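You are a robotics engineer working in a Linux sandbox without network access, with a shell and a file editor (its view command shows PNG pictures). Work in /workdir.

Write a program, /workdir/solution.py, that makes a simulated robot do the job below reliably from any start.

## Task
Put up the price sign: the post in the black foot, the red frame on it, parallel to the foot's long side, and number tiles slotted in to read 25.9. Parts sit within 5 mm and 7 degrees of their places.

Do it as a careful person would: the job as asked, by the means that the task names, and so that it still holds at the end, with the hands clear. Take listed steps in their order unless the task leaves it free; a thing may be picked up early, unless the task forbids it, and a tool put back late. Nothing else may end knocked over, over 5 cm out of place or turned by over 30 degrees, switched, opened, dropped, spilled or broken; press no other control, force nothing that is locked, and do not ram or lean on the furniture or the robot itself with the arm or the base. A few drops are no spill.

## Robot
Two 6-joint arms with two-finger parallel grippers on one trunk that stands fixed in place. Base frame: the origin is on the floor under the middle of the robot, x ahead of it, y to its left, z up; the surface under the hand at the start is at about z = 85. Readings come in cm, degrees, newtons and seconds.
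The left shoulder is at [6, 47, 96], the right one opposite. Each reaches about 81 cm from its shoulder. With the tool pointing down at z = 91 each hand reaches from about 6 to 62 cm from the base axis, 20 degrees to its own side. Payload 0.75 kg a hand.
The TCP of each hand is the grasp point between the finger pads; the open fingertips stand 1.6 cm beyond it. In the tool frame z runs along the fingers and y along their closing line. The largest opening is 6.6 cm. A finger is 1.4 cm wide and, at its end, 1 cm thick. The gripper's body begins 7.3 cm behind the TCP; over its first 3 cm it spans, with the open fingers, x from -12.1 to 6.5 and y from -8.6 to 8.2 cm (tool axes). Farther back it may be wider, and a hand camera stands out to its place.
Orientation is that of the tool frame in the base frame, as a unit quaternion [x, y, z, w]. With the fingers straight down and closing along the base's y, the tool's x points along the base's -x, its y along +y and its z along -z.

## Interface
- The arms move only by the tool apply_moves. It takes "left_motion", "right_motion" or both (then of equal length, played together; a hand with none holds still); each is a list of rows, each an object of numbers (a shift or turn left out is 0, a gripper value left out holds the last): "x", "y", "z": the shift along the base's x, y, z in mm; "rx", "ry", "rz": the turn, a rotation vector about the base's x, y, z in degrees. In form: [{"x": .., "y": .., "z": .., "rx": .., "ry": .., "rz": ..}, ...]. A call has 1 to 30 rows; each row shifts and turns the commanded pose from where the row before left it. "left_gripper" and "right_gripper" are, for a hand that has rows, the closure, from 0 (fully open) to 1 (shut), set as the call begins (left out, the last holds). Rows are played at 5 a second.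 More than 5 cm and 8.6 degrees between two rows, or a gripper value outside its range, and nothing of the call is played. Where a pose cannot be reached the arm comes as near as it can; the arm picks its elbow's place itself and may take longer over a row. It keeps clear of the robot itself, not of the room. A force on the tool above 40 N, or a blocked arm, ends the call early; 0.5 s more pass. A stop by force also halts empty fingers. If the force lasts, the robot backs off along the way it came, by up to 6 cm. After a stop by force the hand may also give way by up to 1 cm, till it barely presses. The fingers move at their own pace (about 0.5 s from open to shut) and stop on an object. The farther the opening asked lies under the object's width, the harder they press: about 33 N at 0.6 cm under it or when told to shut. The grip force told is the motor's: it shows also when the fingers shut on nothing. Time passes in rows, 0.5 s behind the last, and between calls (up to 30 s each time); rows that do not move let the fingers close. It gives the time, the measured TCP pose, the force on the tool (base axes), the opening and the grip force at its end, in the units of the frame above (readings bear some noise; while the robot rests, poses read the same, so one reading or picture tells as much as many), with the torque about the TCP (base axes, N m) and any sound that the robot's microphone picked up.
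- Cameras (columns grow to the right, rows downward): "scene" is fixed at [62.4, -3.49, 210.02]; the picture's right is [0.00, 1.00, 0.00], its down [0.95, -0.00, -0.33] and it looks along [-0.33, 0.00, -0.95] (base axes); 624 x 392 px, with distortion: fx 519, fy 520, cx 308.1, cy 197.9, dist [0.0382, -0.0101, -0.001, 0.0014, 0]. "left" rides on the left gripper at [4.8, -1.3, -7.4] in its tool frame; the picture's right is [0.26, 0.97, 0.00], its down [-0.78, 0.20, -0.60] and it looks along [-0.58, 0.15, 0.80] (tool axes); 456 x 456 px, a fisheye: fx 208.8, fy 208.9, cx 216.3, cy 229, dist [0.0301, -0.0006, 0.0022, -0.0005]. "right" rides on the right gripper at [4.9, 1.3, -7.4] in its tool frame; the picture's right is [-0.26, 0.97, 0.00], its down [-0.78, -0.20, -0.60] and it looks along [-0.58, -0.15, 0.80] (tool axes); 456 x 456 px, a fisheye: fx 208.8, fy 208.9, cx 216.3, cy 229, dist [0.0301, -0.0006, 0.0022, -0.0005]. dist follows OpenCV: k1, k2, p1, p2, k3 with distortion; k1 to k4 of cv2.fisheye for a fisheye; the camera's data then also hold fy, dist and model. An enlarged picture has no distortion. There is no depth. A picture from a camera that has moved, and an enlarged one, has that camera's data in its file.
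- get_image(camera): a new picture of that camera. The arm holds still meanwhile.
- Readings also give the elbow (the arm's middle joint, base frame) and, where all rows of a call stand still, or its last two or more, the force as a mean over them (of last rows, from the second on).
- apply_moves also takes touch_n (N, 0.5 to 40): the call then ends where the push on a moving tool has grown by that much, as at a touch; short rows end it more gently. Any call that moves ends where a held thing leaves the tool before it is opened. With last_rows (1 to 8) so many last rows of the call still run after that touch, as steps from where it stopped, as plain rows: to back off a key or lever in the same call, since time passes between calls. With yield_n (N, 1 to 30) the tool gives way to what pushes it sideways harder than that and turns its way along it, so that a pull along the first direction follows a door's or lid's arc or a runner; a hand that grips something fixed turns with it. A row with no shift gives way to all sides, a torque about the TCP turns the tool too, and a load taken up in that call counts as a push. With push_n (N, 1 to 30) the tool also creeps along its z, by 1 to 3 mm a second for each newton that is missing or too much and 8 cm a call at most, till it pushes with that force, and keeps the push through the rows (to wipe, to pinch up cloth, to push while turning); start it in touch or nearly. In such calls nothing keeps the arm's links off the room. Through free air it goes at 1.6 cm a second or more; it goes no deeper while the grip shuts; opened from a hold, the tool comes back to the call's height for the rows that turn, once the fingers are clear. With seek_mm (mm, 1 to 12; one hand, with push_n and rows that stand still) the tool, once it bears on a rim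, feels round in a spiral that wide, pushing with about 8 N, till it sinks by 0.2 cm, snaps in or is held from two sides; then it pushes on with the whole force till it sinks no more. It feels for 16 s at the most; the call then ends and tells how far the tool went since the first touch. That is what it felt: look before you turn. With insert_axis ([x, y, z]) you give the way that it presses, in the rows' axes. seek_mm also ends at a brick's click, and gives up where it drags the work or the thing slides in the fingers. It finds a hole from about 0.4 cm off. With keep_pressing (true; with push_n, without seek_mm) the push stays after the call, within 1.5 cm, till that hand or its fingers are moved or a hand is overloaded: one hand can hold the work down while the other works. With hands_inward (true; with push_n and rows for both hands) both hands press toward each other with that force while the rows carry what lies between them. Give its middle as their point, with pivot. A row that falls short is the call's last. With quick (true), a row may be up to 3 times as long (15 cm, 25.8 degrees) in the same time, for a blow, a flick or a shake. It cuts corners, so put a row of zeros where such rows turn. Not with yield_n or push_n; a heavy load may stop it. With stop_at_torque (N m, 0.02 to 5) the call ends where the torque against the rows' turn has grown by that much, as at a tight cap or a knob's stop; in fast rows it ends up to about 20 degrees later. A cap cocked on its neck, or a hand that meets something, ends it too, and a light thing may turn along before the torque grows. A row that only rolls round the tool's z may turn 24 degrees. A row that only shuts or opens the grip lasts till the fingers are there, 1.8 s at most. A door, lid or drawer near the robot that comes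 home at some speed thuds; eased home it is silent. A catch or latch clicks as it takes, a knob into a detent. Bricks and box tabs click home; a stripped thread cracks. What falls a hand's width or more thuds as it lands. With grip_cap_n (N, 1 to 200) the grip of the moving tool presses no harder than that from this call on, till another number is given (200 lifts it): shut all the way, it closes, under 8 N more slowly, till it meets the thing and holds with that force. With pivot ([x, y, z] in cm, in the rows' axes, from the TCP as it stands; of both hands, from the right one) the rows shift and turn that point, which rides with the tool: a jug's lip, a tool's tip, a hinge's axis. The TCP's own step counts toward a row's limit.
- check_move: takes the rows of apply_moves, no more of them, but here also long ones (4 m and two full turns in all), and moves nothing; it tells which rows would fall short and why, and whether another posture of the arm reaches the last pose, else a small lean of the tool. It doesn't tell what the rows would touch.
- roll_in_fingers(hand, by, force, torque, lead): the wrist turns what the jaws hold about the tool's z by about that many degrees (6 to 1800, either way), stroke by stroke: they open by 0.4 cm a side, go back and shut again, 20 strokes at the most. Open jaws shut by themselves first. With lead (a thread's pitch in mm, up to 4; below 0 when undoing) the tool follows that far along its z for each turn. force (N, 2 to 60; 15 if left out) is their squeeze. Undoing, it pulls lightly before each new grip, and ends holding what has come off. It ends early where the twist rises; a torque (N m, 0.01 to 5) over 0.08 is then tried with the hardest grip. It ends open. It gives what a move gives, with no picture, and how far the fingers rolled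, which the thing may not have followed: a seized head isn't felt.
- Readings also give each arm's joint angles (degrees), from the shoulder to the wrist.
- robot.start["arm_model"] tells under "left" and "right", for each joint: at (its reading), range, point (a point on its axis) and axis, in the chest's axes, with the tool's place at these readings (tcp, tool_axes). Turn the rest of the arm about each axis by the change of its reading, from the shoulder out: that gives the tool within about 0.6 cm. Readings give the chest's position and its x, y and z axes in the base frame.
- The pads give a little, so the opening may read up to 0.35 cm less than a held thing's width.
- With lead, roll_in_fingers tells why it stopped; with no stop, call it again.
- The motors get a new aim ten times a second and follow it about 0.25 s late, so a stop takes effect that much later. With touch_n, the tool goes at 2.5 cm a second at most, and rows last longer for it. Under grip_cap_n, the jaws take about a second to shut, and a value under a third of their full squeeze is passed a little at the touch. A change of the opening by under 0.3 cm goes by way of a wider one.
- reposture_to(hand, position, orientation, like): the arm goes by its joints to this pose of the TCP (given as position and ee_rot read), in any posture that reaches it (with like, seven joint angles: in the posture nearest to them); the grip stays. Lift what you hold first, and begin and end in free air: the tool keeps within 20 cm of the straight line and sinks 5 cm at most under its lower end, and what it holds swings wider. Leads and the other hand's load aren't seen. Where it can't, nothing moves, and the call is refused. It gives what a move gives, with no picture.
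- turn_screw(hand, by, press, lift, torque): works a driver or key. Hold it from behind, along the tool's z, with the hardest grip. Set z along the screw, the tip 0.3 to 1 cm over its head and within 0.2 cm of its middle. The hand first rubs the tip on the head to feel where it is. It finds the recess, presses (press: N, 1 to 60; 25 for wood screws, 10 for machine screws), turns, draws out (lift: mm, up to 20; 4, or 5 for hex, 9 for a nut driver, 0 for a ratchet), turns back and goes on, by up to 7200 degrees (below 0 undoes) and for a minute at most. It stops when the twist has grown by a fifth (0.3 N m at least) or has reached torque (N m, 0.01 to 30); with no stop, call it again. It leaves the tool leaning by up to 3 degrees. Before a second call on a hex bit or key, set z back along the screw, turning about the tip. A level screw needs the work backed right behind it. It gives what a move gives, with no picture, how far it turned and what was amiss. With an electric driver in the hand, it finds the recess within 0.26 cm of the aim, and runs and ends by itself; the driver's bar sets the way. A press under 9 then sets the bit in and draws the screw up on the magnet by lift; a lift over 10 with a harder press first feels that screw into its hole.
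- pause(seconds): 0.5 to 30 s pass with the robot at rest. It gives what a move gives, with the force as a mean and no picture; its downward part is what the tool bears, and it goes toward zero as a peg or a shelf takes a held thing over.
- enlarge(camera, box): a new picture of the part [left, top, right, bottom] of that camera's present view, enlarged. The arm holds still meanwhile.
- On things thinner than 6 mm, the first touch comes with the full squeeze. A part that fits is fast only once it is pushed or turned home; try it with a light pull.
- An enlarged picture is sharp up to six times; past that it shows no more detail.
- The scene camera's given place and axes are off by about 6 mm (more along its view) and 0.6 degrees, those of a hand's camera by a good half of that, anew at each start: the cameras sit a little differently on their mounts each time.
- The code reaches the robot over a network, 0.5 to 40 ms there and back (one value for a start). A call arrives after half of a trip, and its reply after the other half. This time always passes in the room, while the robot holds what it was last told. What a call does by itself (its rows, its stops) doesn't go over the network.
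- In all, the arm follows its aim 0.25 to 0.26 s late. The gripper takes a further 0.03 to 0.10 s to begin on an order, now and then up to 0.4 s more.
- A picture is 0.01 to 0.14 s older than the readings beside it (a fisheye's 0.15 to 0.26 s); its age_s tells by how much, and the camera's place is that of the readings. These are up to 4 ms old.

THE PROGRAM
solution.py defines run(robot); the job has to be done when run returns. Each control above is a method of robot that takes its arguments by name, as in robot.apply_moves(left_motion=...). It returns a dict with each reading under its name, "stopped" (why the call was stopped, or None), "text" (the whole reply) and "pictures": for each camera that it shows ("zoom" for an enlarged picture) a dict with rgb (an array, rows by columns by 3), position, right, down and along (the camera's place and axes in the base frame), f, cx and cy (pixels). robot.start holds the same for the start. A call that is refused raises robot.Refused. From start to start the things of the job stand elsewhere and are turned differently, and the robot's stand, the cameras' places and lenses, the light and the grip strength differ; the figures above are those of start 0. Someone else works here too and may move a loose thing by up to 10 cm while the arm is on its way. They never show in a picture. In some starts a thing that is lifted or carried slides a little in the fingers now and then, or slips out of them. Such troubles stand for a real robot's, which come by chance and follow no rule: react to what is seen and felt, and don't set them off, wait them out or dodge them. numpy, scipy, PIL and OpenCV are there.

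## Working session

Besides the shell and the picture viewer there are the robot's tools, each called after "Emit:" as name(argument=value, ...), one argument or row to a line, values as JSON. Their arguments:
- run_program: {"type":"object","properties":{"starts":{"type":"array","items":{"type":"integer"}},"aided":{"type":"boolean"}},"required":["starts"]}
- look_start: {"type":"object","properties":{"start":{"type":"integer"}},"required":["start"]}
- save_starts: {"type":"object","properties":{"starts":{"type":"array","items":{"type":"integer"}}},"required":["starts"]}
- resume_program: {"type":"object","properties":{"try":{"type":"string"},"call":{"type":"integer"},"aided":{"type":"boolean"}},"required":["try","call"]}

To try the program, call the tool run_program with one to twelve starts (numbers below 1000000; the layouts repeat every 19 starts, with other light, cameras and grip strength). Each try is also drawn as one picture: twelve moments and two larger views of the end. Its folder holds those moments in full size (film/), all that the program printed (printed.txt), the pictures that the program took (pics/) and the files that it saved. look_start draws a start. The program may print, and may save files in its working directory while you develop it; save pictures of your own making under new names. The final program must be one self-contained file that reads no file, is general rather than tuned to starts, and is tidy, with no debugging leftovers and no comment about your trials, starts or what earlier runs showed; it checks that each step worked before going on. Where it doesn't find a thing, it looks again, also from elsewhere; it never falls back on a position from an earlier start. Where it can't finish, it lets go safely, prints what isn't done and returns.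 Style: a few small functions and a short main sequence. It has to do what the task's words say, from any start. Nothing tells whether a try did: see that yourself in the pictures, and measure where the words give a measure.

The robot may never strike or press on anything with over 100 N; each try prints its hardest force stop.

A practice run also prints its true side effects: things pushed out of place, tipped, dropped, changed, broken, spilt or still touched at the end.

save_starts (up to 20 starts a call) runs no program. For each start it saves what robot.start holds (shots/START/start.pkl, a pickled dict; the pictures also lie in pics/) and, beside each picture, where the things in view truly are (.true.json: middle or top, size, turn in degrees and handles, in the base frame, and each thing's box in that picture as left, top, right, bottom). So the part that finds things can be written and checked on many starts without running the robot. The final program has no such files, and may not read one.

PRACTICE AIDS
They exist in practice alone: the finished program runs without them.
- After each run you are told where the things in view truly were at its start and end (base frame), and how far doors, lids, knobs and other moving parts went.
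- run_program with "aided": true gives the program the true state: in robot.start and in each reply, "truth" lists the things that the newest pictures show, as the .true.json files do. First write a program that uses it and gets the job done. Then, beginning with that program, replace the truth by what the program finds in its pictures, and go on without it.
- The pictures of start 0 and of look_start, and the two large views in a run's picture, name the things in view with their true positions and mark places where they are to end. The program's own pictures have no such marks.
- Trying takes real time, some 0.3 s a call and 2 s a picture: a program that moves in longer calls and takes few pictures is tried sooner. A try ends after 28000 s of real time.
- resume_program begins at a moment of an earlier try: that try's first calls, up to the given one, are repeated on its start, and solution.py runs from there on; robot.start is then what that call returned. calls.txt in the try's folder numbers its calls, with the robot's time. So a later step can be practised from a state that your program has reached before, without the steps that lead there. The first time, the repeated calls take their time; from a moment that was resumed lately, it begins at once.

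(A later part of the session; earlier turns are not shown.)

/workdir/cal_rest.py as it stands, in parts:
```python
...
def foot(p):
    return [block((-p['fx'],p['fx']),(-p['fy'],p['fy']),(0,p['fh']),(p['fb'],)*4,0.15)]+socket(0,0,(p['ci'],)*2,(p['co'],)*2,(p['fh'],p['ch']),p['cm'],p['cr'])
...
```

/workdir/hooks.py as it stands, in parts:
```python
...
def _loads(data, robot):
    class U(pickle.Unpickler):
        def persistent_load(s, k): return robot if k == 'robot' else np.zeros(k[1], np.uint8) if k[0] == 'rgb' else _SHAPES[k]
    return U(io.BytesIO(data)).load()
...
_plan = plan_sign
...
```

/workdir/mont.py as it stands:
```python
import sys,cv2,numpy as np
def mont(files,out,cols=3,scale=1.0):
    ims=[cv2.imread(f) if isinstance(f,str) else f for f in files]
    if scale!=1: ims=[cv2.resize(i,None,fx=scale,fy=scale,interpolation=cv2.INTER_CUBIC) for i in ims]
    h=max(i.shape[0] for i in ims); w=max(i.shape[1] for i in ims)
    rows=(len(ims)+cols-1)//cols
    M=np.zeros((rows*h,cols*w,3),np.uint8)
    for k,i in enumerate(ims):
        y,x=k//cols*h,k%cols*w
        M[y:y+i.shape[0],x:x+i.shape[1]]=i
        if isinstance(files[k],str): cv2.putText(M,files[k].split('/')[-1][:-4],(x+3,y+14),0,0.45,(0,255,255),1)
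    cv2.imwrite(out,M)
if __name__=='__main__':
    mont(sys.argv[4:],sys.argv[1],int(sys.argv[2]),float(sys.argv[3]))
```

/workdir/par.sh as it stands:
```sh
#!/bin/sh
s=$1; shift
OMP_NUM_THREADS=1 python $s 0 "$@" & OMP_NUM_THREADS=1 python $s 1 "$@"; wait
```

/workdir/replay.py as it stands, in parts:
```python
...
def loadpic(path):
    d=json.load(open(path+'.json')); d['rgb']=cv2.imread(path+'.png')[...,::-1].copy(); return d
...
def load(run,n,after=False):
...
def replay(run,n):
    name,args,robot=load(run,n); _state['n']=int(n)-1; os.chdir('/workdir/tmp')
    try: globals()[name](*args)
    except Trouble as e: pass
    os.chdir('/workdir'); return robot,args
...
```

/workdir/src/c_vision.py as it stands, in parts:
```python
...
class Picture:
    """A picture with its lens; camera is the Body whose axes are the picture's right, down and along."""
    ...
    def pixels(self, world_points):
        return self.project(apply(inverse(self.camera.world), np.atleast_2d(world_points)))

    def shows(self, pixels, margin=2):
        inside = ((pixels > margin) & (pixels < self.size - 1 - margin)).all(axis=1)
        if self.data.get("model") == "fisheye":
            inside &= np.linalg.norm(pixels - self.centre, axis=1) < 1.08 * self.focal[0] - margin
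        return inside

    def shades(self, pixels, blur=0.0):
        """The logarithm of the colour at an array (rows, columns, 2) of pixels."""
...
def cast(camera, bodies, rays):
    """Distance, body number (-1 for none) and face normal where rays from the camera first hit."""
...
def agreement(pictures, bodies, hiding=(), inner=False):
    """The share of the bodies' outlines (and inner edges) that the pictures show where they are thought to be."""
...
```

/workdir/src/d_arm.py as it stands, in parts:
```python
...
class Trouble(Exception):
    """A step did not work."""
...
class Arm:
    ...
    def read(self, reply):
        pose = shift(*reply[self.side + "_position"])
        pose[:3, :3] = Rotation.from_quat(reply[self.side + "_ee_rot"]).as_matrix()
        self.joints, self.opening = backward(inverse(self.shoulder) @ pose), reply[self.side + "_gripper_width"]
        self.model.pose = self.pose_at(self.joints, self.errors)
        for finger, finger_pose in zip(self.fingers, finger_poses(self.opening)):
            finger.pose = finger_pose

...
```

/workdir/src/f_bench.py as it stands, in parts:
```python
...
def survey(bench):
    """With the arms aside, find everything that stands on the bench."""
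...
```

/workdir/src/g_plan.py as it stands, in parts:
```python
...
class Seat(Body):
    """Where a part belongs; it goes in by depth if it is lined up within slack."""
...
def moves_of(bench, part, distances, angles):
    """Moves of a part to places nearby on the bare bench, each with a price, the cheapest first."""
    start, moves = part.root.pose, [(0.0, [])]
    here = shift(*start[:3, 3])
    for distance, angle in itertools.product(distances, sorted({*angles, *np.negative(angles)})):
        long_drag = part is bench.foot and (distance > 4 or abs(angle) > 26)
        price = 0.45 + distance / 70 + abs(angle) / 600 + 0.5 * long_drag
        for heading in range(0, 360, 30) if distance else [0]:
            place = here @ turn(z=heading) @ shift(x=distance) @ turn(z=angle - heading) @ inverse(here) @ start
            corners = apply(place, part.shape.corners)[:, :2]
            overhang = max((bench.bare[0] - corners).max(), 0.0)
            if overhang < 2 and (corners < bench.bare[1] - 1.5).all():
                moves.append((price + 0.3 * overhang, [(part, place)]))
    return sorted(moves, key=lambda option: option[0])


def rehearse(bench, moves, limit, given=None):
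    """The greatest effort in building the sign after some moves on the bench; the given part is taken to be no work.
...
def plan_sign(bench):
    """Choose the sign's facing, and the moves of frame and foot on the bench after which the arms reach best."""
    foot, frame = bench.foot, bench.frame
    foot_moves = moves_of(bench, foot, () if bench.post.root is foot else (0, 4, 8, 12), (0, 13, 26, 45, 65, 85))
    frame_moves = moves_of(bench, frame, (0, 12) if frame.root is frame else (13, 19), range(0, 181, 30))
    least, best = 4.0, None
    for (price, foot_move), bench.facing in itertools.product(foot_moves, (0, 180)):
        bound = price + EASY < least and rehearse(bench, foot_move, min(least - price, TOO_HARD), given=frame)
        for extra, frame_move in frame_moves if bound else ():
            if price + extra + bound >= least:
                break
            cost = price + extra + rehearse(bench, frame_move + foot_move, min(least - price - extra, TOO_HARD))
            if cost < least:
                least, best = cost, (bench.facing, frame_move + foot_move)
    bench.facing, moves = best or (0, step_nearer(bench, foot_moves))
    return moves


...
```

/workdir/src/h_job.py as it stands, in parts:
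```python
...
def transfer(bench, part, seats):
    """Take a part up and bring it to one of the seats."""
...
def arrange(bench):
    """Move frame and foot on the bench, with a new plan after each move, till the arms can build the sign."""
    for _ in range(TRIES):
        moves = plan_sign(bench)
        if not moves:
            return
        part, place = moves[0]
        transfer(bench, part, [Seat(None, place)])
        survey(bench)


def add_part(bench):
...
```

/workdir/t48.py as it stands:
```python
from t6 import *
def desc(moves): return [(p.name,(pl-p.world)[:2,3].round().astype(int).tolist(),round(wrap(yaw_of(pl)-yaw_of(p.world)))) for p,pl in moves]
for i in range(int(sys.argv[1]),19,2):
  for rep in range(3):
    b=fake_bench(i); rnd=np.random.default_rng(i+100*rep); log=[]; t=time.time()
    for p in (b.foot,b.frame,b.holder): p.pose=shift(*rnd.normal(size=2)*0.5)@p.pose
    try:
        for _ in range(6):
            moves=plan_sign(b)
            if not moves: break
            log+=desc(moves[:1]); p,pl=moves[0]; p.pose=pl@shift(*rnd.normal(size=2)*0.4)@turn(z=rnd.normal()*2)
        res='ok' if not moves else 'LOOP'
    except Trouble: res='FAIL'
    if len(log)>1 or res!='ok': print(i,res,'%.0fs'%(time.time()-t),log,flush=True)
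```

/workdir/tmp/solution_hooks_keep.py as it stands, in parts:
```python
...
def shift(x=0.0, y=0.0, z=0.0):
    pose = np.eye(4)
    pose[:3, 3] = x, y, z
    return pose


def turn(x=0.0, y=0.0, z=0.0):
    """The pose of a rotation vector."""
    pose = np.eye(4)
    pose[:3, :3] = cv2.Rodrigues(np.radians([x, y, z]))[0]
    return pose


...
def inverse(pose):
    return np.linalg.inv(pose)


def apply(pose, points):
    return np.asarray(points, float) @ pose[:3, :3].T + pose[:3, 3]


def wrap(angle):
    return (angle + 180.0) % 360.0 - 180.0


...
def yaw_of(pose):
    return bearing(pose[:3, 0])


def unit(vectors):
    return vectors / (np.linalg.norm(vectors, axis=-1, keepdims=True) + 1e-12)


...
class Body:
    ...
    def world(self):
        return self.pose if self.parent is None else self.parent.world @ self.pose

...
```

```bash
cd /workdir; ls runs/044_start166/ | head -20; python mont.py tmp/a.jpg 1 2 runs/044_start166/pics/000_scene.png
```

```text
calls.txt
film
film.png
log.txt
pics
printed.txt
r041.pkl
r064.pkl
r088.pkl
r111.pkl
r134.pkl
r157.pkl
r183.pkl
s001.pkl
s002.pkl
s003.pkl
s004.pkl
s005.pkl
s006.pkl
s007.pkl
```

View /workdir/tmp/a.jpg

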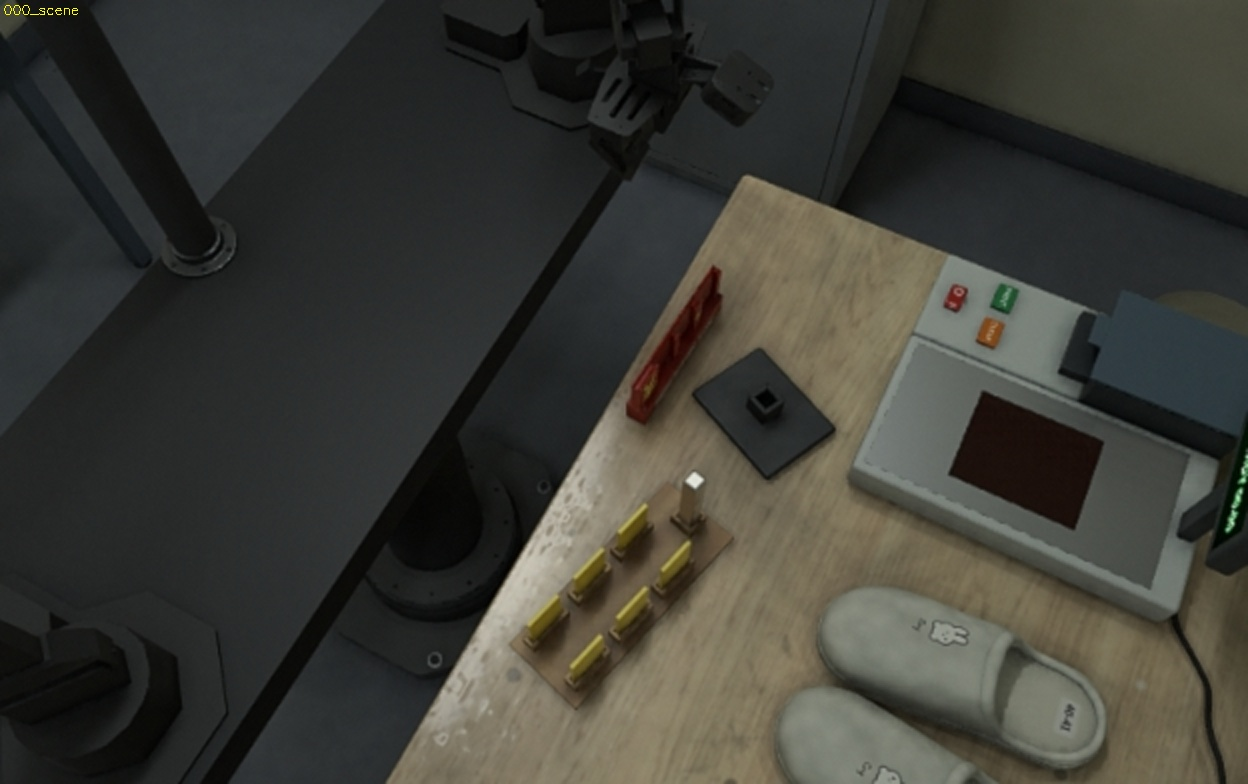

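```bash
cd /workdir; python - <<'E'
import re
p='src/g_plan.py'; s=open(p).read()
old=s[s.index("        for heading in range(0, 360, 30) if distance else [0]:"):s.index("    return sorted(moves, key=lambda option: option[0])")]
new='''        for heading in np.linspace(0, 360, 2 * distance or int(angle != 0), endpoint=False):
            place = here @ turn(z=heading) @ shift(x=distance) @ turn(z=angle - heading) @ inverse(here) @ start
            corners = apply(place, part.shape.corners)[:, :2]
            overhang = np.maximum(bench.bare[0] - corners.min(axis=0), 0)
            if (overhang < np.ptp(corners, axis=0) / 4 - 0.5).all() and (corners < bench.bare[1] - 1.5).all():
                moves.append((price + 0.3 * overhang.max(), [(part, place)]))
'''
s=s.replace(old,new)
s=s.replace("(0, 4, 8, 12), (0, 13, 26, 45, 65, 85))","range(0, 13, 2), (0, 13, 26, 45, 65, 85))")
open(p,'w').write(s)
p='src/h_job.py'; s=open(p).read()
s=s.replace('''        transfer(bench, part, [Seat(None, place)])
        survey(bench)
''','''        transfer(bench, part, [Seat(None, place)])
        survey(bench)
    raise Trouble("the sign is still out of reach")
''')
open(p,'w').write(s)
E
grep -n "range(0, 13, 2)" src/g_plan.py | awk '{print length($0)}'
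cat > t52.py <<'E'
from replay import *
from replay import _loads,_plan
import time
def desc(moves): return [(p.name,(pl-p.world)[:2,3].round().astype(int).tolist(),round(wrap(yaw_of(pl)-yaw_of(p.world)))) for p,pl in moves]
for f in sys.argv[2:][int(sys.argv[1])::2]:
    b=_loads(open(f,'rb').read(),None); t=time.time()
    m=_plan(b); print(f,b.facing,desc(m),'%.2f'%rehearse(b,m,1.6),'%.0fs'%(time.time()-t),flush=True)
E
./par.sh t52.py runs/044_start166/r0{41,64,88}.pkl runs/044_start166/r1{11,34,57}.pkl
```

```text
119
runs/044_start166/r064.pkl 180 [('frame', [0, 12], 0), ('foot', [-7, -3], -13)] 0.53 13s
runs/044_start166/r041.pkl 180 [('frame', [0, 12], 0), ('foot', [-10, -6], -85)] 0.30 15s
runs/044_start166/r111.pkl 180 [('frame', [6, 10], -60), ('foot', [-5, -3], -26)] 0.75 15s
runs/044_start166/r088.pkl 180 [('frame', [3, 12], -30), ('foot', [-5, -3], -26)] 0.73 14s
runs/044_start166/r157.pkl 180 [('frame', [0, 12], 0), ('foot', [-6, 0], 0)] 1.24 11s
runs/044_start166/r134.pkl 180 [('frame', [6, 10], -60), ('foot', [-5, -3], -26)] 0.79 15s
```

```bash
cd /workdir; sed -i 's/price + 0.3 \* overhang.max()/price + 0.2 * overhang.max()/' src/g_plan.py; sed -i 's/^    for p in (b.foot,b.frame,b.holder): p.pose=shift(\*rnd.normal(size=2)\*0.5)@p.pose/&\n    b.bare[0][0]+=rnd.uniform(0,1.3)/' t48.py; time ./par.sh t48.py
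```

```text
4 ok 7s [('foot', [0, -2], 13), ('foot', [-3, -3], 0)]
11 ok 5s [('frame', [0, 0], 60), ('foot', [0, 0], -13)]
8 ok 17s [('frame', [0, 0], -150), ('foot', [-3, -3], -13)]
8 ok 19s [('frame', [0, 0], 150), ('foot', [-3, -3], -13)]
8 ok 14s [('foot', [-4, 0], -13), ('frame', [0, 0], 60)]
10 ok 3s [('foot', [-3, -3], -26), ('foot', [0, 0], -13)]
14 ok 25s [('frame', [6, 10], -30), ('foot', [-10, -6], 85)]
14 ok 24s [('frame', [3, 12], -30), ('foot', [-8, -6], 85)]
14 ok 27s [('frame', [3, 12], -30), ('foot', [-10, -6], 85)]
real	3m27.973s
user	4m24.694s
sys	0m0.279s
```

```bash
cd /workdir; cut -c1-190 runs/044_start158/log.txt | head -75
```

```text
[4 10s] s001 find foot scene [37.83  8.69 87.08] x [0.35 0.94 0.00] z [0.00 0.00 1.00] 96 [38.5, 7.9, 86.9] 69.0 0
[5 10s] s002 find frame scene [35.48 27.98 90.58] x [-0.86  0.51  0.00] z [0.00 0.00 1.00] 95 [36.8, 26.4, 88.8] 149.0 0
[6 10s] s003 find holder scene [ 38.97 -16.33  86.36] x [ 0.56 -0.83  0.00] z [0.00 0.00 1.00] 98 [39.3, -17.0, 86.2] -57.0 0
[9 24s]   see left aside 0 tilt 31 dist 17 strain 0.00
[11 24s] s004 mount left [ 5.09 -1.06 -7.29] ['0.96', '0.98', '1.00']
[14 25s] s005 look left foot [-1.04 -0.43 -1.03  1.07  0.31  3.26] 86/79
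[18 43s]   see right aside 0 tilt 30 dist 21 strain 0.03
[20 43s] s006 mount right [ 4.55  1.32 -6.63] ['0.94', '0.98', '0.97']
[23 44s] s007 look right foot [ 0.10  0.70  0.37  0.39  1.44 -1.31] 96/99
[27 64s]   see left aside 0 tilt 36 dist 16 strain 0.00
[30 66s] TROUBLE the frame is not where it was
[30 66s] s008 look left frame [0.00 0.00 0.00 0.00 0.00 0.00] 9
[32 68s] TROUBLE the frame is not where it was
[32 68s] s009 look left frame [0.00 0.00 0.00 0.00 0.00 0.00] 16
[32 68s] TROUBLE the frame's front is not made out
[41 85s] s010 find foot scene [37.83  8.70 87.08] x [0.35 0.94 0.00] z [0.00 0.00 1.00] 94 [38.5, 7.9, 86.9] 69.0 0
[44 85s] s011 find frame scene [36.67 26.83 90.58] x [ 0.86 -0.51  0.00] z [0.00 0.00 1.00] 62 [36.8, 26.4, 88.8] 149.0 0
[45 85s] s012 find holder scene [ 38.93 -16.26  86.36] x [ 0.56 -0.83  0.00] z [0.00 0.00 1.00] 99 [39.3, -17.0, 86.2] -57.0 0
[51 101s] s013 find frame left [37.04 27.16 90.58] x [ 0.85 -0.52  0.00] z [0.00 0.00 1.00] 53 [36.8, 26.4, 88.8] 149.0 0
[58 122s] s014 find frame right [36.70 26.83 90.58] x [ 0.84 -0.54  0.00] z [0.00 0.00 1.00] 48 [36.8, 26.4, 88.8] 149.0 0
[62 148s]   see left aside 0 tilt 46 dist 16 strain 0.00
[64 149s] TROUBLE the frame is not where it was
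[64 149s] s015 look left frame [0.00 0.00 0.00 0.00 0.00 0.00] 7
[66 151s] TROUBLE the frame is not where it was
[66 151s] s016 look left frame [0.00 0.00 0.00 0.00 0.00 0.00] 17
[66 151s] TROUBLE the frame's front is not made out
[75 168s] s017 find foot scene [37.83  8.70 87.08] x [0.35 0.94 0.00] z [0.00 0.00 1.00] 94 [38.5, 7.9, 86.9] 69.0 0
[76 168s] s018 find frame scene [35.47 28.02 90.58] x [-0.86  0.51  0.00] z [0.00 0.00 1.00] 95 [36.8, 26.4, 88.8] 149.0 0
[77 168s] s019 find holder scene [ 38.92 -16.26  86.36] x [ 0.56 -0.83  0.00] z [0.00 0.00 1.00] 99 [39.3, -17.0, 86.2] -57.0 0
[79 176s]   see left aside 0 tilt 36 dist 16 strain 0.00
[82 177s] s020 look left frame [ 0.50  0.79  0.81  3.41  0.37 -0.40] 98/100
[85 190s]   see right aside 1 tilt 35 dist 17 strain 0.00
[88 191s] s021 look right holder [-0.26  0.34  0.11  0.21  0.48  0.20] 86/82
[89 200s] PLAN 180 [('foot', [-2.0, -3.0], 0)] 3s
[89 200s] GRASP foot left x 0.0 heading -90 tilt 30  strain 0.00
[94 210s] s022 look left foot [-0.16 -0.35  0.04 -0.68  0.52  0.70] 93/100
[97 218s] TROUBLE the foot is not where it was
[97 218s] s023 look left foot [-0.16 -0.35  0.04 -0.68  0.52  0.70] 1
[107 232s] s024 find foot scene [33.65 17.66 87.08] x [0.20 0.98 0.00] z [0.00 0.00 1.00] 94 [34.4, 17.0, 86.9] 78.0 0
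[108 232s] s025 find frame scene [35.47 27.96 90.58] x [-0.87  0.50  0.00] z [0.00 0.00 1.00] 95 [36.8, 26.4, 88.8] 149.0 0
[109 232s] s026 find holder scene [ 38.94 -16.26  86.36] x [ 0.56 -0.83  0.00] z [0.00 0.00 1.00] 98 [39.3, -17.0, 86.2] -57.0 0
[109 232s] PLAN 180 [('foot', [0.0, -12.0], -13)] 9s
[109 232s] GRASP foot left x 0.0 heading -90 tilt 25  strain 0.00
[114 253s] s027 look left foot [-0.06 -0.33 -0.05  0.02  0.61  0.08] 94/100
[118 260s] s028 look left foot [ 1.06 -0.23 -0.12  0.30 -0.71  0.72] 59/74
[118 260s] TROUBLE the foot has moved
[125 271s] s029 find foot scene [33.66 17.71 87.08] x [0.20 0.98 0.00] z [0.00 0.00 1.00] 94 [34.4, 17.0, 86.9] 78.0 0
[126 271s] s030 find frame scene [35.48 27.92 90.58] x [-0.86  0.51  0.00] z [0.00 0.00 1.00] 97 [36.8, 26.4, 88.8] 149.0 0
[127 271s] s031 find holder scene [ 38.94 -16.27  86.36] x [ 0.56 -0.83  0.00] z [0.00 0.00 1.00] 98 [39.3, -17.0, 86.2] -57.0 0
[127 271s] PLAN 180 [('foot', [0.0, -12.0], -13)] 10s
[127 271s] GRASP foot left x 0.0 heading -90 tilt 25  strain 0.00
[132 290s] s032 look left foot [ 0.05 -0.19 -0.01 -0.13  0.07  0.18] 93/100
[136 297s] s033 look left foot [ 1.04 -0.10 -0.11  0.19 -0.85  0.64] 58/73
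[136 297s] TROUBLE the foot has moved
[144 310s] s034 find foot scene [33.64 17.64 87.08] x [0.20 0.98 0.00] z [0.00 0.00 1.00] 94 [34.4, 17.0, 86.9] 78.0 0
[145 310s] s035 find frame scene [35.47 27.92 90.58] x [-0.86  0.51  0.00] z [0.00 0.00 1.00] 97 [36.8, 26.4, 88.8] 149.0 0
[146 310s] s036 find holder scene [ 38.94 -16.27  86.36] x [ 0.56 -0.83  0.00] z [0.00 0.00 1.00] 98 [39.3, -17.0, 86.2] -57.0 0
[146 310s] PLAN 180 [('foot', [0.0, -12.0], -13)] 9s
[146 310s] GRASP foot left x 0.0 heading -90 tilt 15  strain 0.00
[151 329s] s037 look left foot [-0.16 -0.02 -0.08 -0.35  0.68  0.24] 95/100
[155 336s] s038 look left foot [ 0.58  0.05  0.01  0.02 -0.44  0.55] 89/100
[155 336s] TROUBLE the foot has moved
[163 349s] s039 find foot scene [33.66 17.70 87.08] x [0.20 0.98 0.00] z [0.00 0.00 1.00] 96 [34.4, 17.0, 86.9] 78.0 0
[164 349s] s040 find frame scene [35.48 27.91 90.58] x [-0.86  0.51  0.00] z [0.00 0.00 1.00] 97 [36.8, 26.4, 88.8] 149.0 0
[165 349s] s041 find holder scene [ 38.94 -16.26  86.36] x [ 0.56 -0.83  0.00] z [0.00 0.00 1.00] 98 [39.3, -17.0, 86.2] -57.0 0
[165 349s] PLAN 180 [('foot', [0.0, -12.0], -13)] 11s
[165 349s] GRASP foot left x 0.0 heading 180 tilt 10  strain 0.00
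[171 372s] s042 look left foot [ 0.53 -0.23  0.24 -1.24  0.69  0.07] 95/100
[175 379s] s043 look left foot [ 0.74 -0.55  0.15 -1.07  0.45  0.06] 88/58
[177 386s]   held 2.84 [-0.10  0.00  0.03  0.00  0.23  0.00]
[186 410s] s044 find foot scene [34.41  5.76 87.08] x [0.40 0.91 0.00] z [0.00 0.00 1.00] 94 [35.0, 4.9, 86.9] 66.0 0
[187 410s] s045 find frame scene [35.48 27.94 90.58] x [-0.86  0.51  0.00] z [0.00 0.00 1.00] 95 [36.8, 26.4, 88.8] 149.0 0
[188 410s] s046 find holder scene [ 38.94 -16.26  86.36] x [ 0.56 -0.83  0.00] z [0.00 0.00 1.00] 98 [39.3, -17.0, 86.2] -57.0 0
[188 410s] PLAN 180 [] 0s
[188 410s] GRASP post left x 0.0 heading 0 tilt 40  strain 0.07
```

```bash
cd /workdir; python replay.py 044_start158 8; cp tmp/a.jpg tmp/b1.jpg;  python replay.py 044_start158 5; cp tmp/a.jpg tmp/b2.jpg; python mont.py tmp/a.jpg 1 1 tmp/b1.jpg tmp/b2.jpg
```

```text
[0 0s] TROUBLE the frame is not where it was
[0 0s] s008 look left frame [0.00 0.00 0.00 0.00 0.00 0.00] 9
[0 0s] s005 look left foot [-1.04 -0.43 -1.03  1.07  0.31  3.26] 86/79
```

View /workdir/tmp/a.jpg

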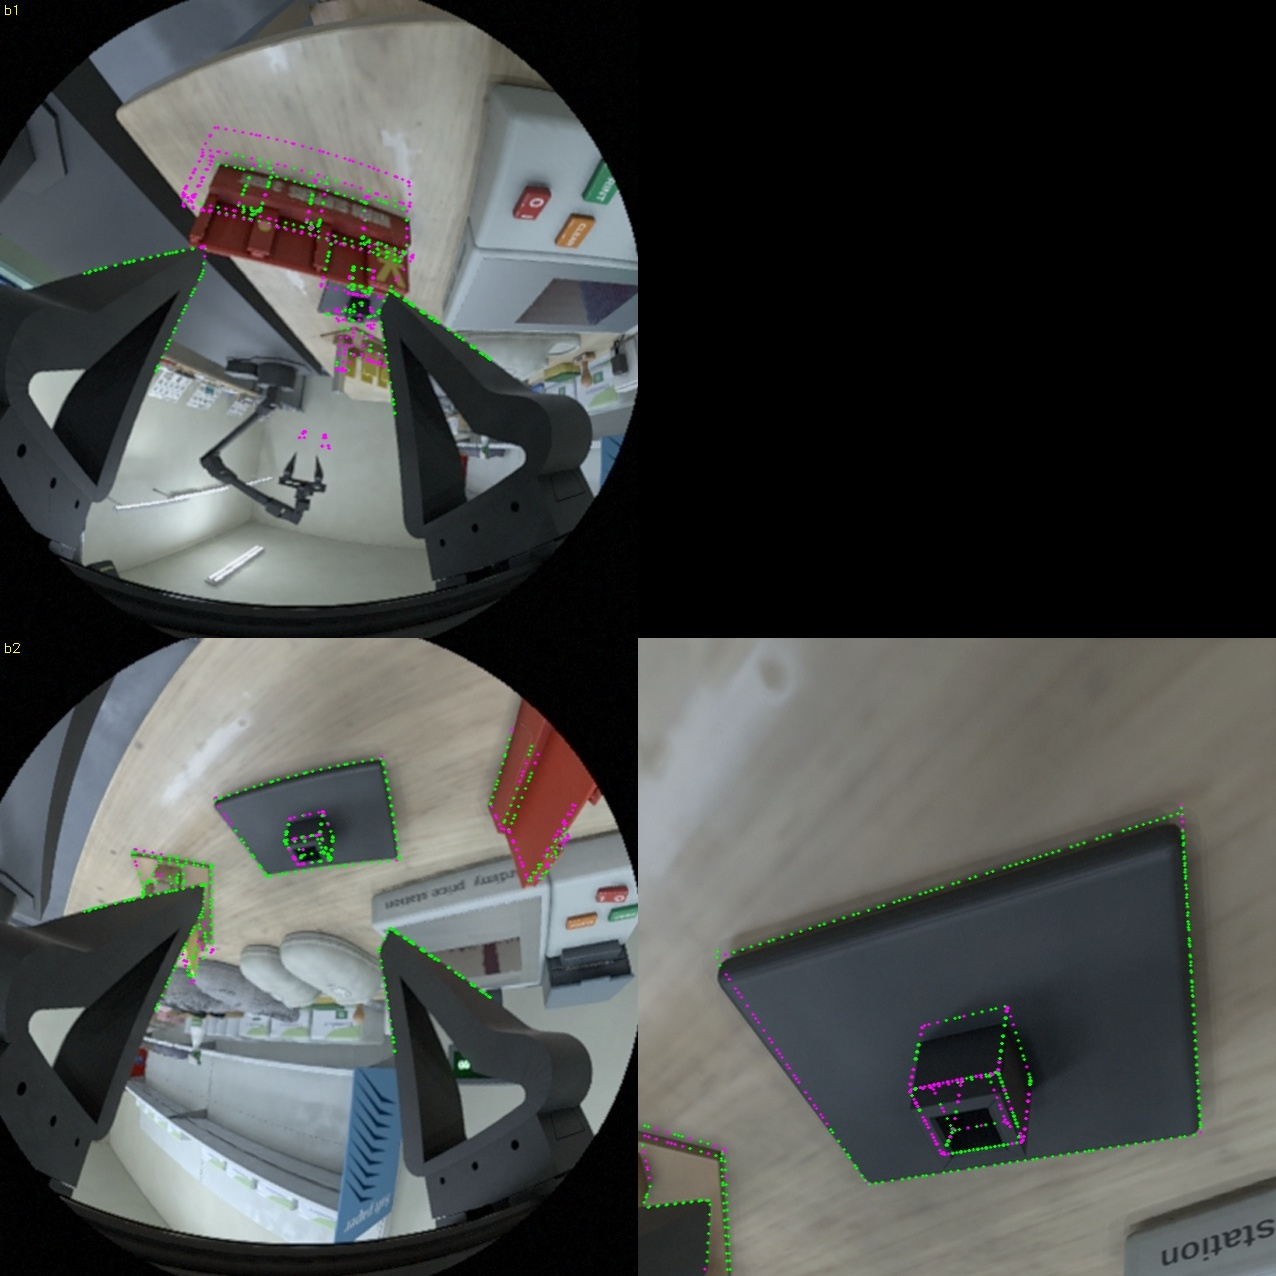

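```bash
cd /workdir; python replay.py 044_start158 27; cp tmp/a.jpg tmp/b1.jpg;  python replay.py 044_start158 28; cp tmp/a.jpg tmp/b2.jpg; python mont.py tmp/a.jpg 1 1 tmp/b1.jpg tmp/b2.jpg
```

```text
[0 0s] s027 look left foot [-0.06 -0.33 -0.05  0.02  0.61  0.08] 94/100
[0 0s] s028 look left foot [ 1.06 -0.23 -0.12  0.30 -0.71  0.72] 59/74
```

View /workdir/tmp/a.jpg

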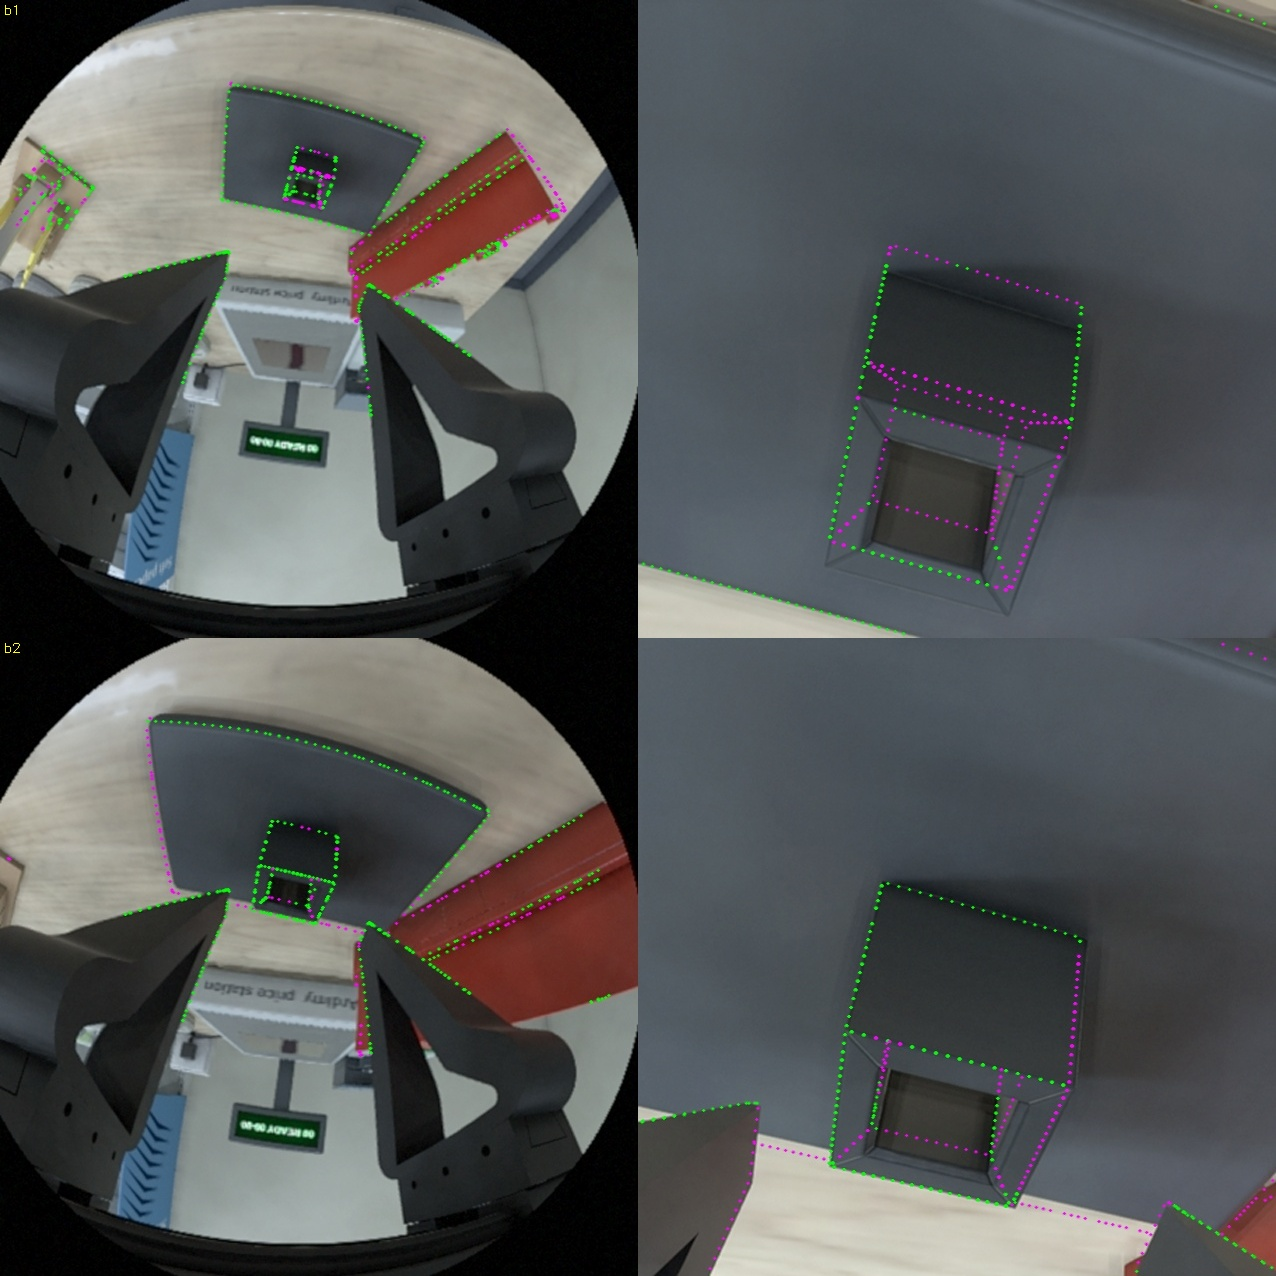

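```bash
cd /workdir; python - <<'E'
import json,glob
for i in (0,3,7,12):
    f=glob.glob(f'shots/{i}/pics/*scene*.true.json')[0]
    d=json.load(open(f)); d=d if isinstance(d,list) else d.get('things',d)
    for t in d:
        if 'foot' in t['name']: print(i,t)
E
cat t44.py; cat t45.py; grep -n "load post" runs/044_start16[1-5]/log.txt | cut -c1-170 | head
```

```text
0 {'name': 'sign foot', 'centre': [33.4, 2.4, 86.9], 'size': [13.0, 10.0, 3.8], 'yaw': 90.0, 'tilt': 0, 'foot_top_z': [85.0, 88.8], 'box': [307, 234, 361, 275]}
0 {'name': 'right-foot cream plush mule', 'centre': [67.0, -17.6, 88.8], 'size': [11.0, 27.3, 7.5], 'yaw': -87.0, 'tilt': 0, 'foot_top_z': [85.0, 92.5], 'box': [221, 339, 271, 396]}
3 {'name': 'sign foot', 'centre': [35.0, -7.7, 86.9], 'size': [13.0, 10.0, 3.8], 'yaw': -164.0, 'tilt': 0, 'foot_top_z': [85.0, 88.8], 'box': [321, 203, 382, 278]}
3 {'name': 'right-foot cream plush mule', 'centre': [67.0, -27.6, 88.8], 'size': [11.0, 27.3, 7.5], 'yaw': -87.0, 'tilt': 0, 'foot_top_z': [85.0, 92.5], 'box': [129, 279, 224, 396]}
3 {'name': 'left-foot cream plush mule', 'centre': [67.0, -39.9, 88.7], 'size': [11.0, 27.3, 7.3], 'yaw': -93.0, 'tilt': 0, 'foot_top_z': [85.0, 92.3], 'box': [58, 254, 173, 397]}
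7 {'name': 'sign foot', 'centre': [31.6, 3.8, 86.9], 'size': [13.0, 10.0, 3.8], 'yaw': -27.0, 'tilt': 0, 'foot_top_z': [85.0, 88.8], 'box': [299, 132, 356, 177]}
7 {'name': 'right-foot cream plush mule', 'centre': [67.0, -22.6, 88.8], 'size': [11.0, 27.3, 7.5], 'yaw': -87.0, 'tilt': 0, 'foot_top_z': [85.0, 92.5], 'box': [440, 189, 547, 252]}
12 {'name': 'sign foot', 'centre': [41.6, -8.3, 86.9], 'size': [13.0, 10.0, 3.8], 'yaw': -101.0, 'tilt': 0, 'foot_top_z': [85.0, 88.8], 'box': [369, 174, 434, 230]}
"""SRC=dir python t44.py PART KIND TAG GLOB : replay all recorded looks of a kind, save the results"""
import sys
exec(open('/workdir/replay.py').read().split("if __name__")[0])
part,kind,tag,pat=int(sys.argv[1]),sys.argv[2],sys.argv[3],sys.argv[4]
Arm.rest=lambda s: s.read(s.robot.pause(seconds=0.5)) if any(r[1] is None for r in s.robot.replies) and (s.held or kind=='look') else None
out={}
inner=globals()[kind].__closure__
fn=[c.cell_contents for c in inner if callable(c.cell_contents) and getattr(c.cell_contents,'__name__','')==kind][0]
_log=open(os.devnull,'w')
for f in sorted(glob.glob(f'runs/{pat}/s*.pkl'))[part::2]:
    if pickle.load(open(f,'rb'))[0]!=kind: continue
    run=f.split('/')[1]; n=f[-7:-4]
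    name,args,robot=load(run,n); bench,arm=args[:2]; t=_time.process_time(); exp=arm.hand.pose
    try: fn(*args)
    except Trouble as e: out[run,n]=None; continue
    t=_time.process_time()-t
    if kind=='look_at_load':
        seat=args[2]; a,b=arm.held,seat.parent; T=_state['truth']; ta,tb=T.get(_tname(bench,a)),T.get(_tname(bench,b))
        if not ta or not tb: continue
        mid=lambda x: apply(x.world,[0,0,x.shape.corners[:,2].max()/2])
        d=((np.array(ta['centre'])-tb['centre'])-(mid(a)-mid(b)))@b.world[:3,:3]
        out[run,n]=dict(name=a.name,d=d,t=t,off=to_vector(inverse(seat.world)@a.world),base=[agreement([p],bench.on(seat.root),bench.bodies) for p in robot.taken],part=[agreement([p],[a],bench.bodies) for p in robot.taken])
    else:
        base=args[2]
        out[run,n]=dict(name=base.name,hand=to_vector(arm.hand.pose),mis=misfit(arm.hand.pose,exp),t=t,ag=[agreement([p],bench.on(base),bench.bodies) for p in robot.taken],inner=[agreement([p],bench.on(base),bench.bodies,True) for p in robot.taken])
pickle.dump(out,open(f'tmp/res_{kind}_{tag}_{part}.pkl','wb'))
import pickle,sys,numpy as np
np.set_printoptions(precision=2,suppress=True,linewidth=200,floatmode='fixed')
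kind=sys.argv[1]; R={}
for tag in sys.argv[2:]:
    r={}
    for k in (0,1): r.update(pickle.load(open(f'tmp/res_{kind}_{tag}_{k}.pkl','rb')))
    R[tag]=r
    print(tag,'n',len(r),'troubles',sum(v is None for v in r.values()),'cpu %.2f'%np.mean([v['t'] for v in r.values() if v]))
    if kind=='look_at_load':
        for nm in('post','frame','tile'):
            vs=[v for v in r.values() if v and v['name']==nm]; d=np.array([v['d'] for v in vs]); e=np.linalg.norm(d[:,:2],axis=1)
            print('  ',nm,len(vs),'rms',np.sqrt((d**2).mean(0)),'xy pct',np.percentile(e,[50,90,97,100]),'>0.3:',(e>0.3).sum(),'base',np.mean([v['base'] for v in vs],0),'part',np.mean([v['part'] for v in vs],0))
    else:
        for nm in('foot','frame','holder'):
            vs=[v for v in r.values() if v and v['name']==nm]
            print('  ',nm,len(vs),'mis',np.percentile([v['mis'] for v in vs],[50,90,97,100]),'ag',np.mean([v['ag'] for v in vs],0),'inner',np.mean([v['inner'] for v in vs],0),'zoom<.6:',sum(v['ag'][1]<0.6 for v in vs))
tags=sys.argv[2:]
for k in sorted(R[tags[0]]):
    vs=[R[t].get(k) for t in tags]
    if any(v is None for v in vs):
        if not all(v is None for v in vs): print(k,[v is not None for v in vs])
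        continue
    if kind=='look_at_load':
        if max(np.linalg.norm(v['d'][:2]) for v in vs)>0.33: print(k,vs[0]['name'],*[v['d'] for v in vs])
    elif max(np.abs(v['hand']-vs[0]['hand'])[:3].max() for v in vs)>0.3: print(k,vs[0]['name'],*['%s %s'%(v['hand'][:3],np.array(v['inner'])) for v in vs])
runs/044_start161/log.txt:28:[82 173s] s017 load post off [-0.23 -0.61  3.00 -0.64  1.00  1.10] grip [ 0.22 -0.01  0.43 -0.40 -0.01 -0.12] 96/100/97/99 74/93/80/94 true-e
runs/044_start161/log.txt:29:[94 193s] s018 load post off [ 0.00 -0.09  0.78 -0.14 -0.34  0.22] grip [ 0.20 -0.02  0.48 -0.43  0.41 -0.09] 100/100/97/100 85/93/76/82 true
runs/044_start161/log.txt:31:[109 220s] s019 load post off [ 0.10  0.26  1.49  1.53 -0.45 -0.10] grip [ 0.21 -0.02  0.43 -0.28 -0.59 -0.28] 86/98/100/99 85/95/82/86 true-
runs/044_start162/log.txt:30:[95 217s] s019 load post off [ 0.00 -0.46  3.25 -0.87  1.05  0.81] grip [-0.26 -0.01  0.06 -0.32  0.16 -0.49] 100/100/100/99 93/78/95/83 true
runs/044_start162/log.txt:31:[106 232s] s020 load post off [-0.13  0.01  1.24 -0.04  0.08 -0.52] grip [-0.22 -0.01 -0.02  0.03 -0.24  0.07] 100/100/100/97 76/82/92/97 tru
runs/044_start164/log.txt:20:[63 137s] s012 load post off [-0.55 -0.68  2.85 -0.36  1.48  0.19] grip [ 0.09 -0.00 -0.08 -0.25 -0.29 -0.17] 98/100/97/99 89/94/97/97 true-e
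runs/044_start164/log.txt:21:[73 149s] s013 load post off [-0.07 -0.01  0.44 -0.39  0.63  0.06] grip [ 0.14 -0.02  0.08 -0.36 -0.32 -0.14] 100/97/100/82 89/98/92/97 true-
runs/044_start165/log.txt:28:[83 182s] s017 load post off [-0.41 -0.09  3.64 -0.96  0.68  1.17] grip [ 0.07 -0.02  0.02 -0.08  0.37 -0.15] 87/100/90/98 79/90/87/98 true-e
runs/044_start165/log.txt:29:[95 202s] s018 load post off [-0.05 -0.20  1.07 -0.54 -0.12  0.43] grip [ 0.07 -0.01  0.02 -0.08  0.20 -0.19] 95/97/83/99 97/91/91/99 true-es
```

```bash
cd /workdir; cat > t53.py <<'E'
"""silhouette of the foot's near sides: for each good look, the height z at which the silhouette ray crosses the side's plane (6.5 / 5.0)"""
exec(open('/workdir/replay.py').read().split("if __name__")[0])
_log=open(os.devnull,'w')
out=[]; shown=[]
for f in sorted(glob.glob('runs/04[1-4]_*/s*.pkl'))[int(sys.argv[1])::2]:
    rec=pickle.load(open(f,'rb'))
    if rec[0]!='look_at_load': continue
    run=f.split('/')[1]; n=f[-7:-4]
    name,args,robot=load(run,n,after=True); bench,arm,seat=args
    pics=[r[1] for r in rec[2] if r[1] is not None]
    if len(pics)<4: continue
    w=bench.other(arm)
    for k,cam in zip(pics,(w.camera,arm.camera,w.camera,arm.camera)):
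        pic=Picture(loadpic(robot.files[k-1]),cam)
        if agreement([pic],[bench.foot],bench.bodies,True)<0.85: continue
        F=bench.foot.world; eye=apply(inverse(F),cam.world[:3,3])
        for axis,half,other in ((0,6.5,4.0),(1,5.0,5.5)):
            sg=np.sign(eye[axis]); d=abs(eye[axis])-half
            if d<2: continue
            zs=np.arange(-0.9,1.6,0.02); ts=np.linspace(-other,other,25)
            P=np.zeros((len(ts),len(zs),3)); P[...,axis]=sg*half; P[...,1-axis]=ts[:,None]; P[...,2]=zs
            W=apply(F,P.reshape(-1,3)); px=pic.pixels(W)
            vis=pic.shows(px,4).reshape(len(ts),-1).all(1)
            loc=apply(inverse(cam.world),apply(F,P[:,40]))
            dep,wh,_=cast(cam,[b for b in bench.bodies if b is not bench.foot],unit(loc))
            vis&=dep>np.linalg.norm(loc,axis=1)
            if vis.sum()<10: continue
            sh=pic.shades(px.reshape(len(ts),len(zs),2)).mean(2)[vis]; prof=np.median(sh,0)
            scale=np.linalg.norm(px.reshape(len(ts),len(zs),2)[12,-1]-px.reshape(len(ts),len(zs),2)[12,0])/2.5
            out.append((run,n,np.degrees(np.arctan2(eye[2]-0.5,d)),scale,prof))
pickle.dump(out,open(f'tmp/sil{sys.argv[1]}.pkl','wb'))
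E
time ./par.sh t53.py; python - <<'E'
import pickle,numpy as np,cv2
o=pickle.load(open('/workdir/tmp/sil0.pkl','rb'))+pickle.load(open('/workdir/tmp/sil1.pkl','rb'))
print(len(o)); zs=np.arange(-0.9,1.6,0.02)
rows=[]
for lo in range(10,90,8):
    s=[r for r in o if lo<=r[2]<lo+8 and r[3]>3]
    if not s: continue
    e=[]
    for r in s:
        p=np.exp(r[4]); g=-np.gradient(cv2.GaussianBlur(p[:,None].astype(np.float32),(0,0),2)[:,0]); e.append(zs[g.argmax()])
    print(lo,len(s),'edge z pct',np.percentile(e,[10,25,50,75,90]).round(2),'px/cm %.1f'%np.median([r[3] for r in s]))
E
```

```text
418
26 10 edge z pct [0.02 0.07 0.13 0.27 0.3 ] px/cm 6.9
34 15 edge z pct [0.11 0.14 0.18 0.27 0.36] px/cm 6.9
42 90 edge z pct [0.06 0.22 0.32 0.5  0.6 ] px/cm 5.5
50 76 edge z pct [0.38 0.46 0.5  0.56 0.64] px/cm 3.2
58 80 edge z pct [0.31 0.44 0.54 0.6  0.66] px/cm 3.1
66 22 edge z pct [0.4  0.48 0.58 0.8  0.98] px/cm 4.3
74 21 edge z pct [0.34 0.52 0.78 1.16 1.42] px/cm 4.4
82 15 edge z pct [-0.13  0.22  0.72  0.98  1.2 ] px/cm 3.2
real	0m30.951s
user	0m45.117s
sys	0m3.771s
```

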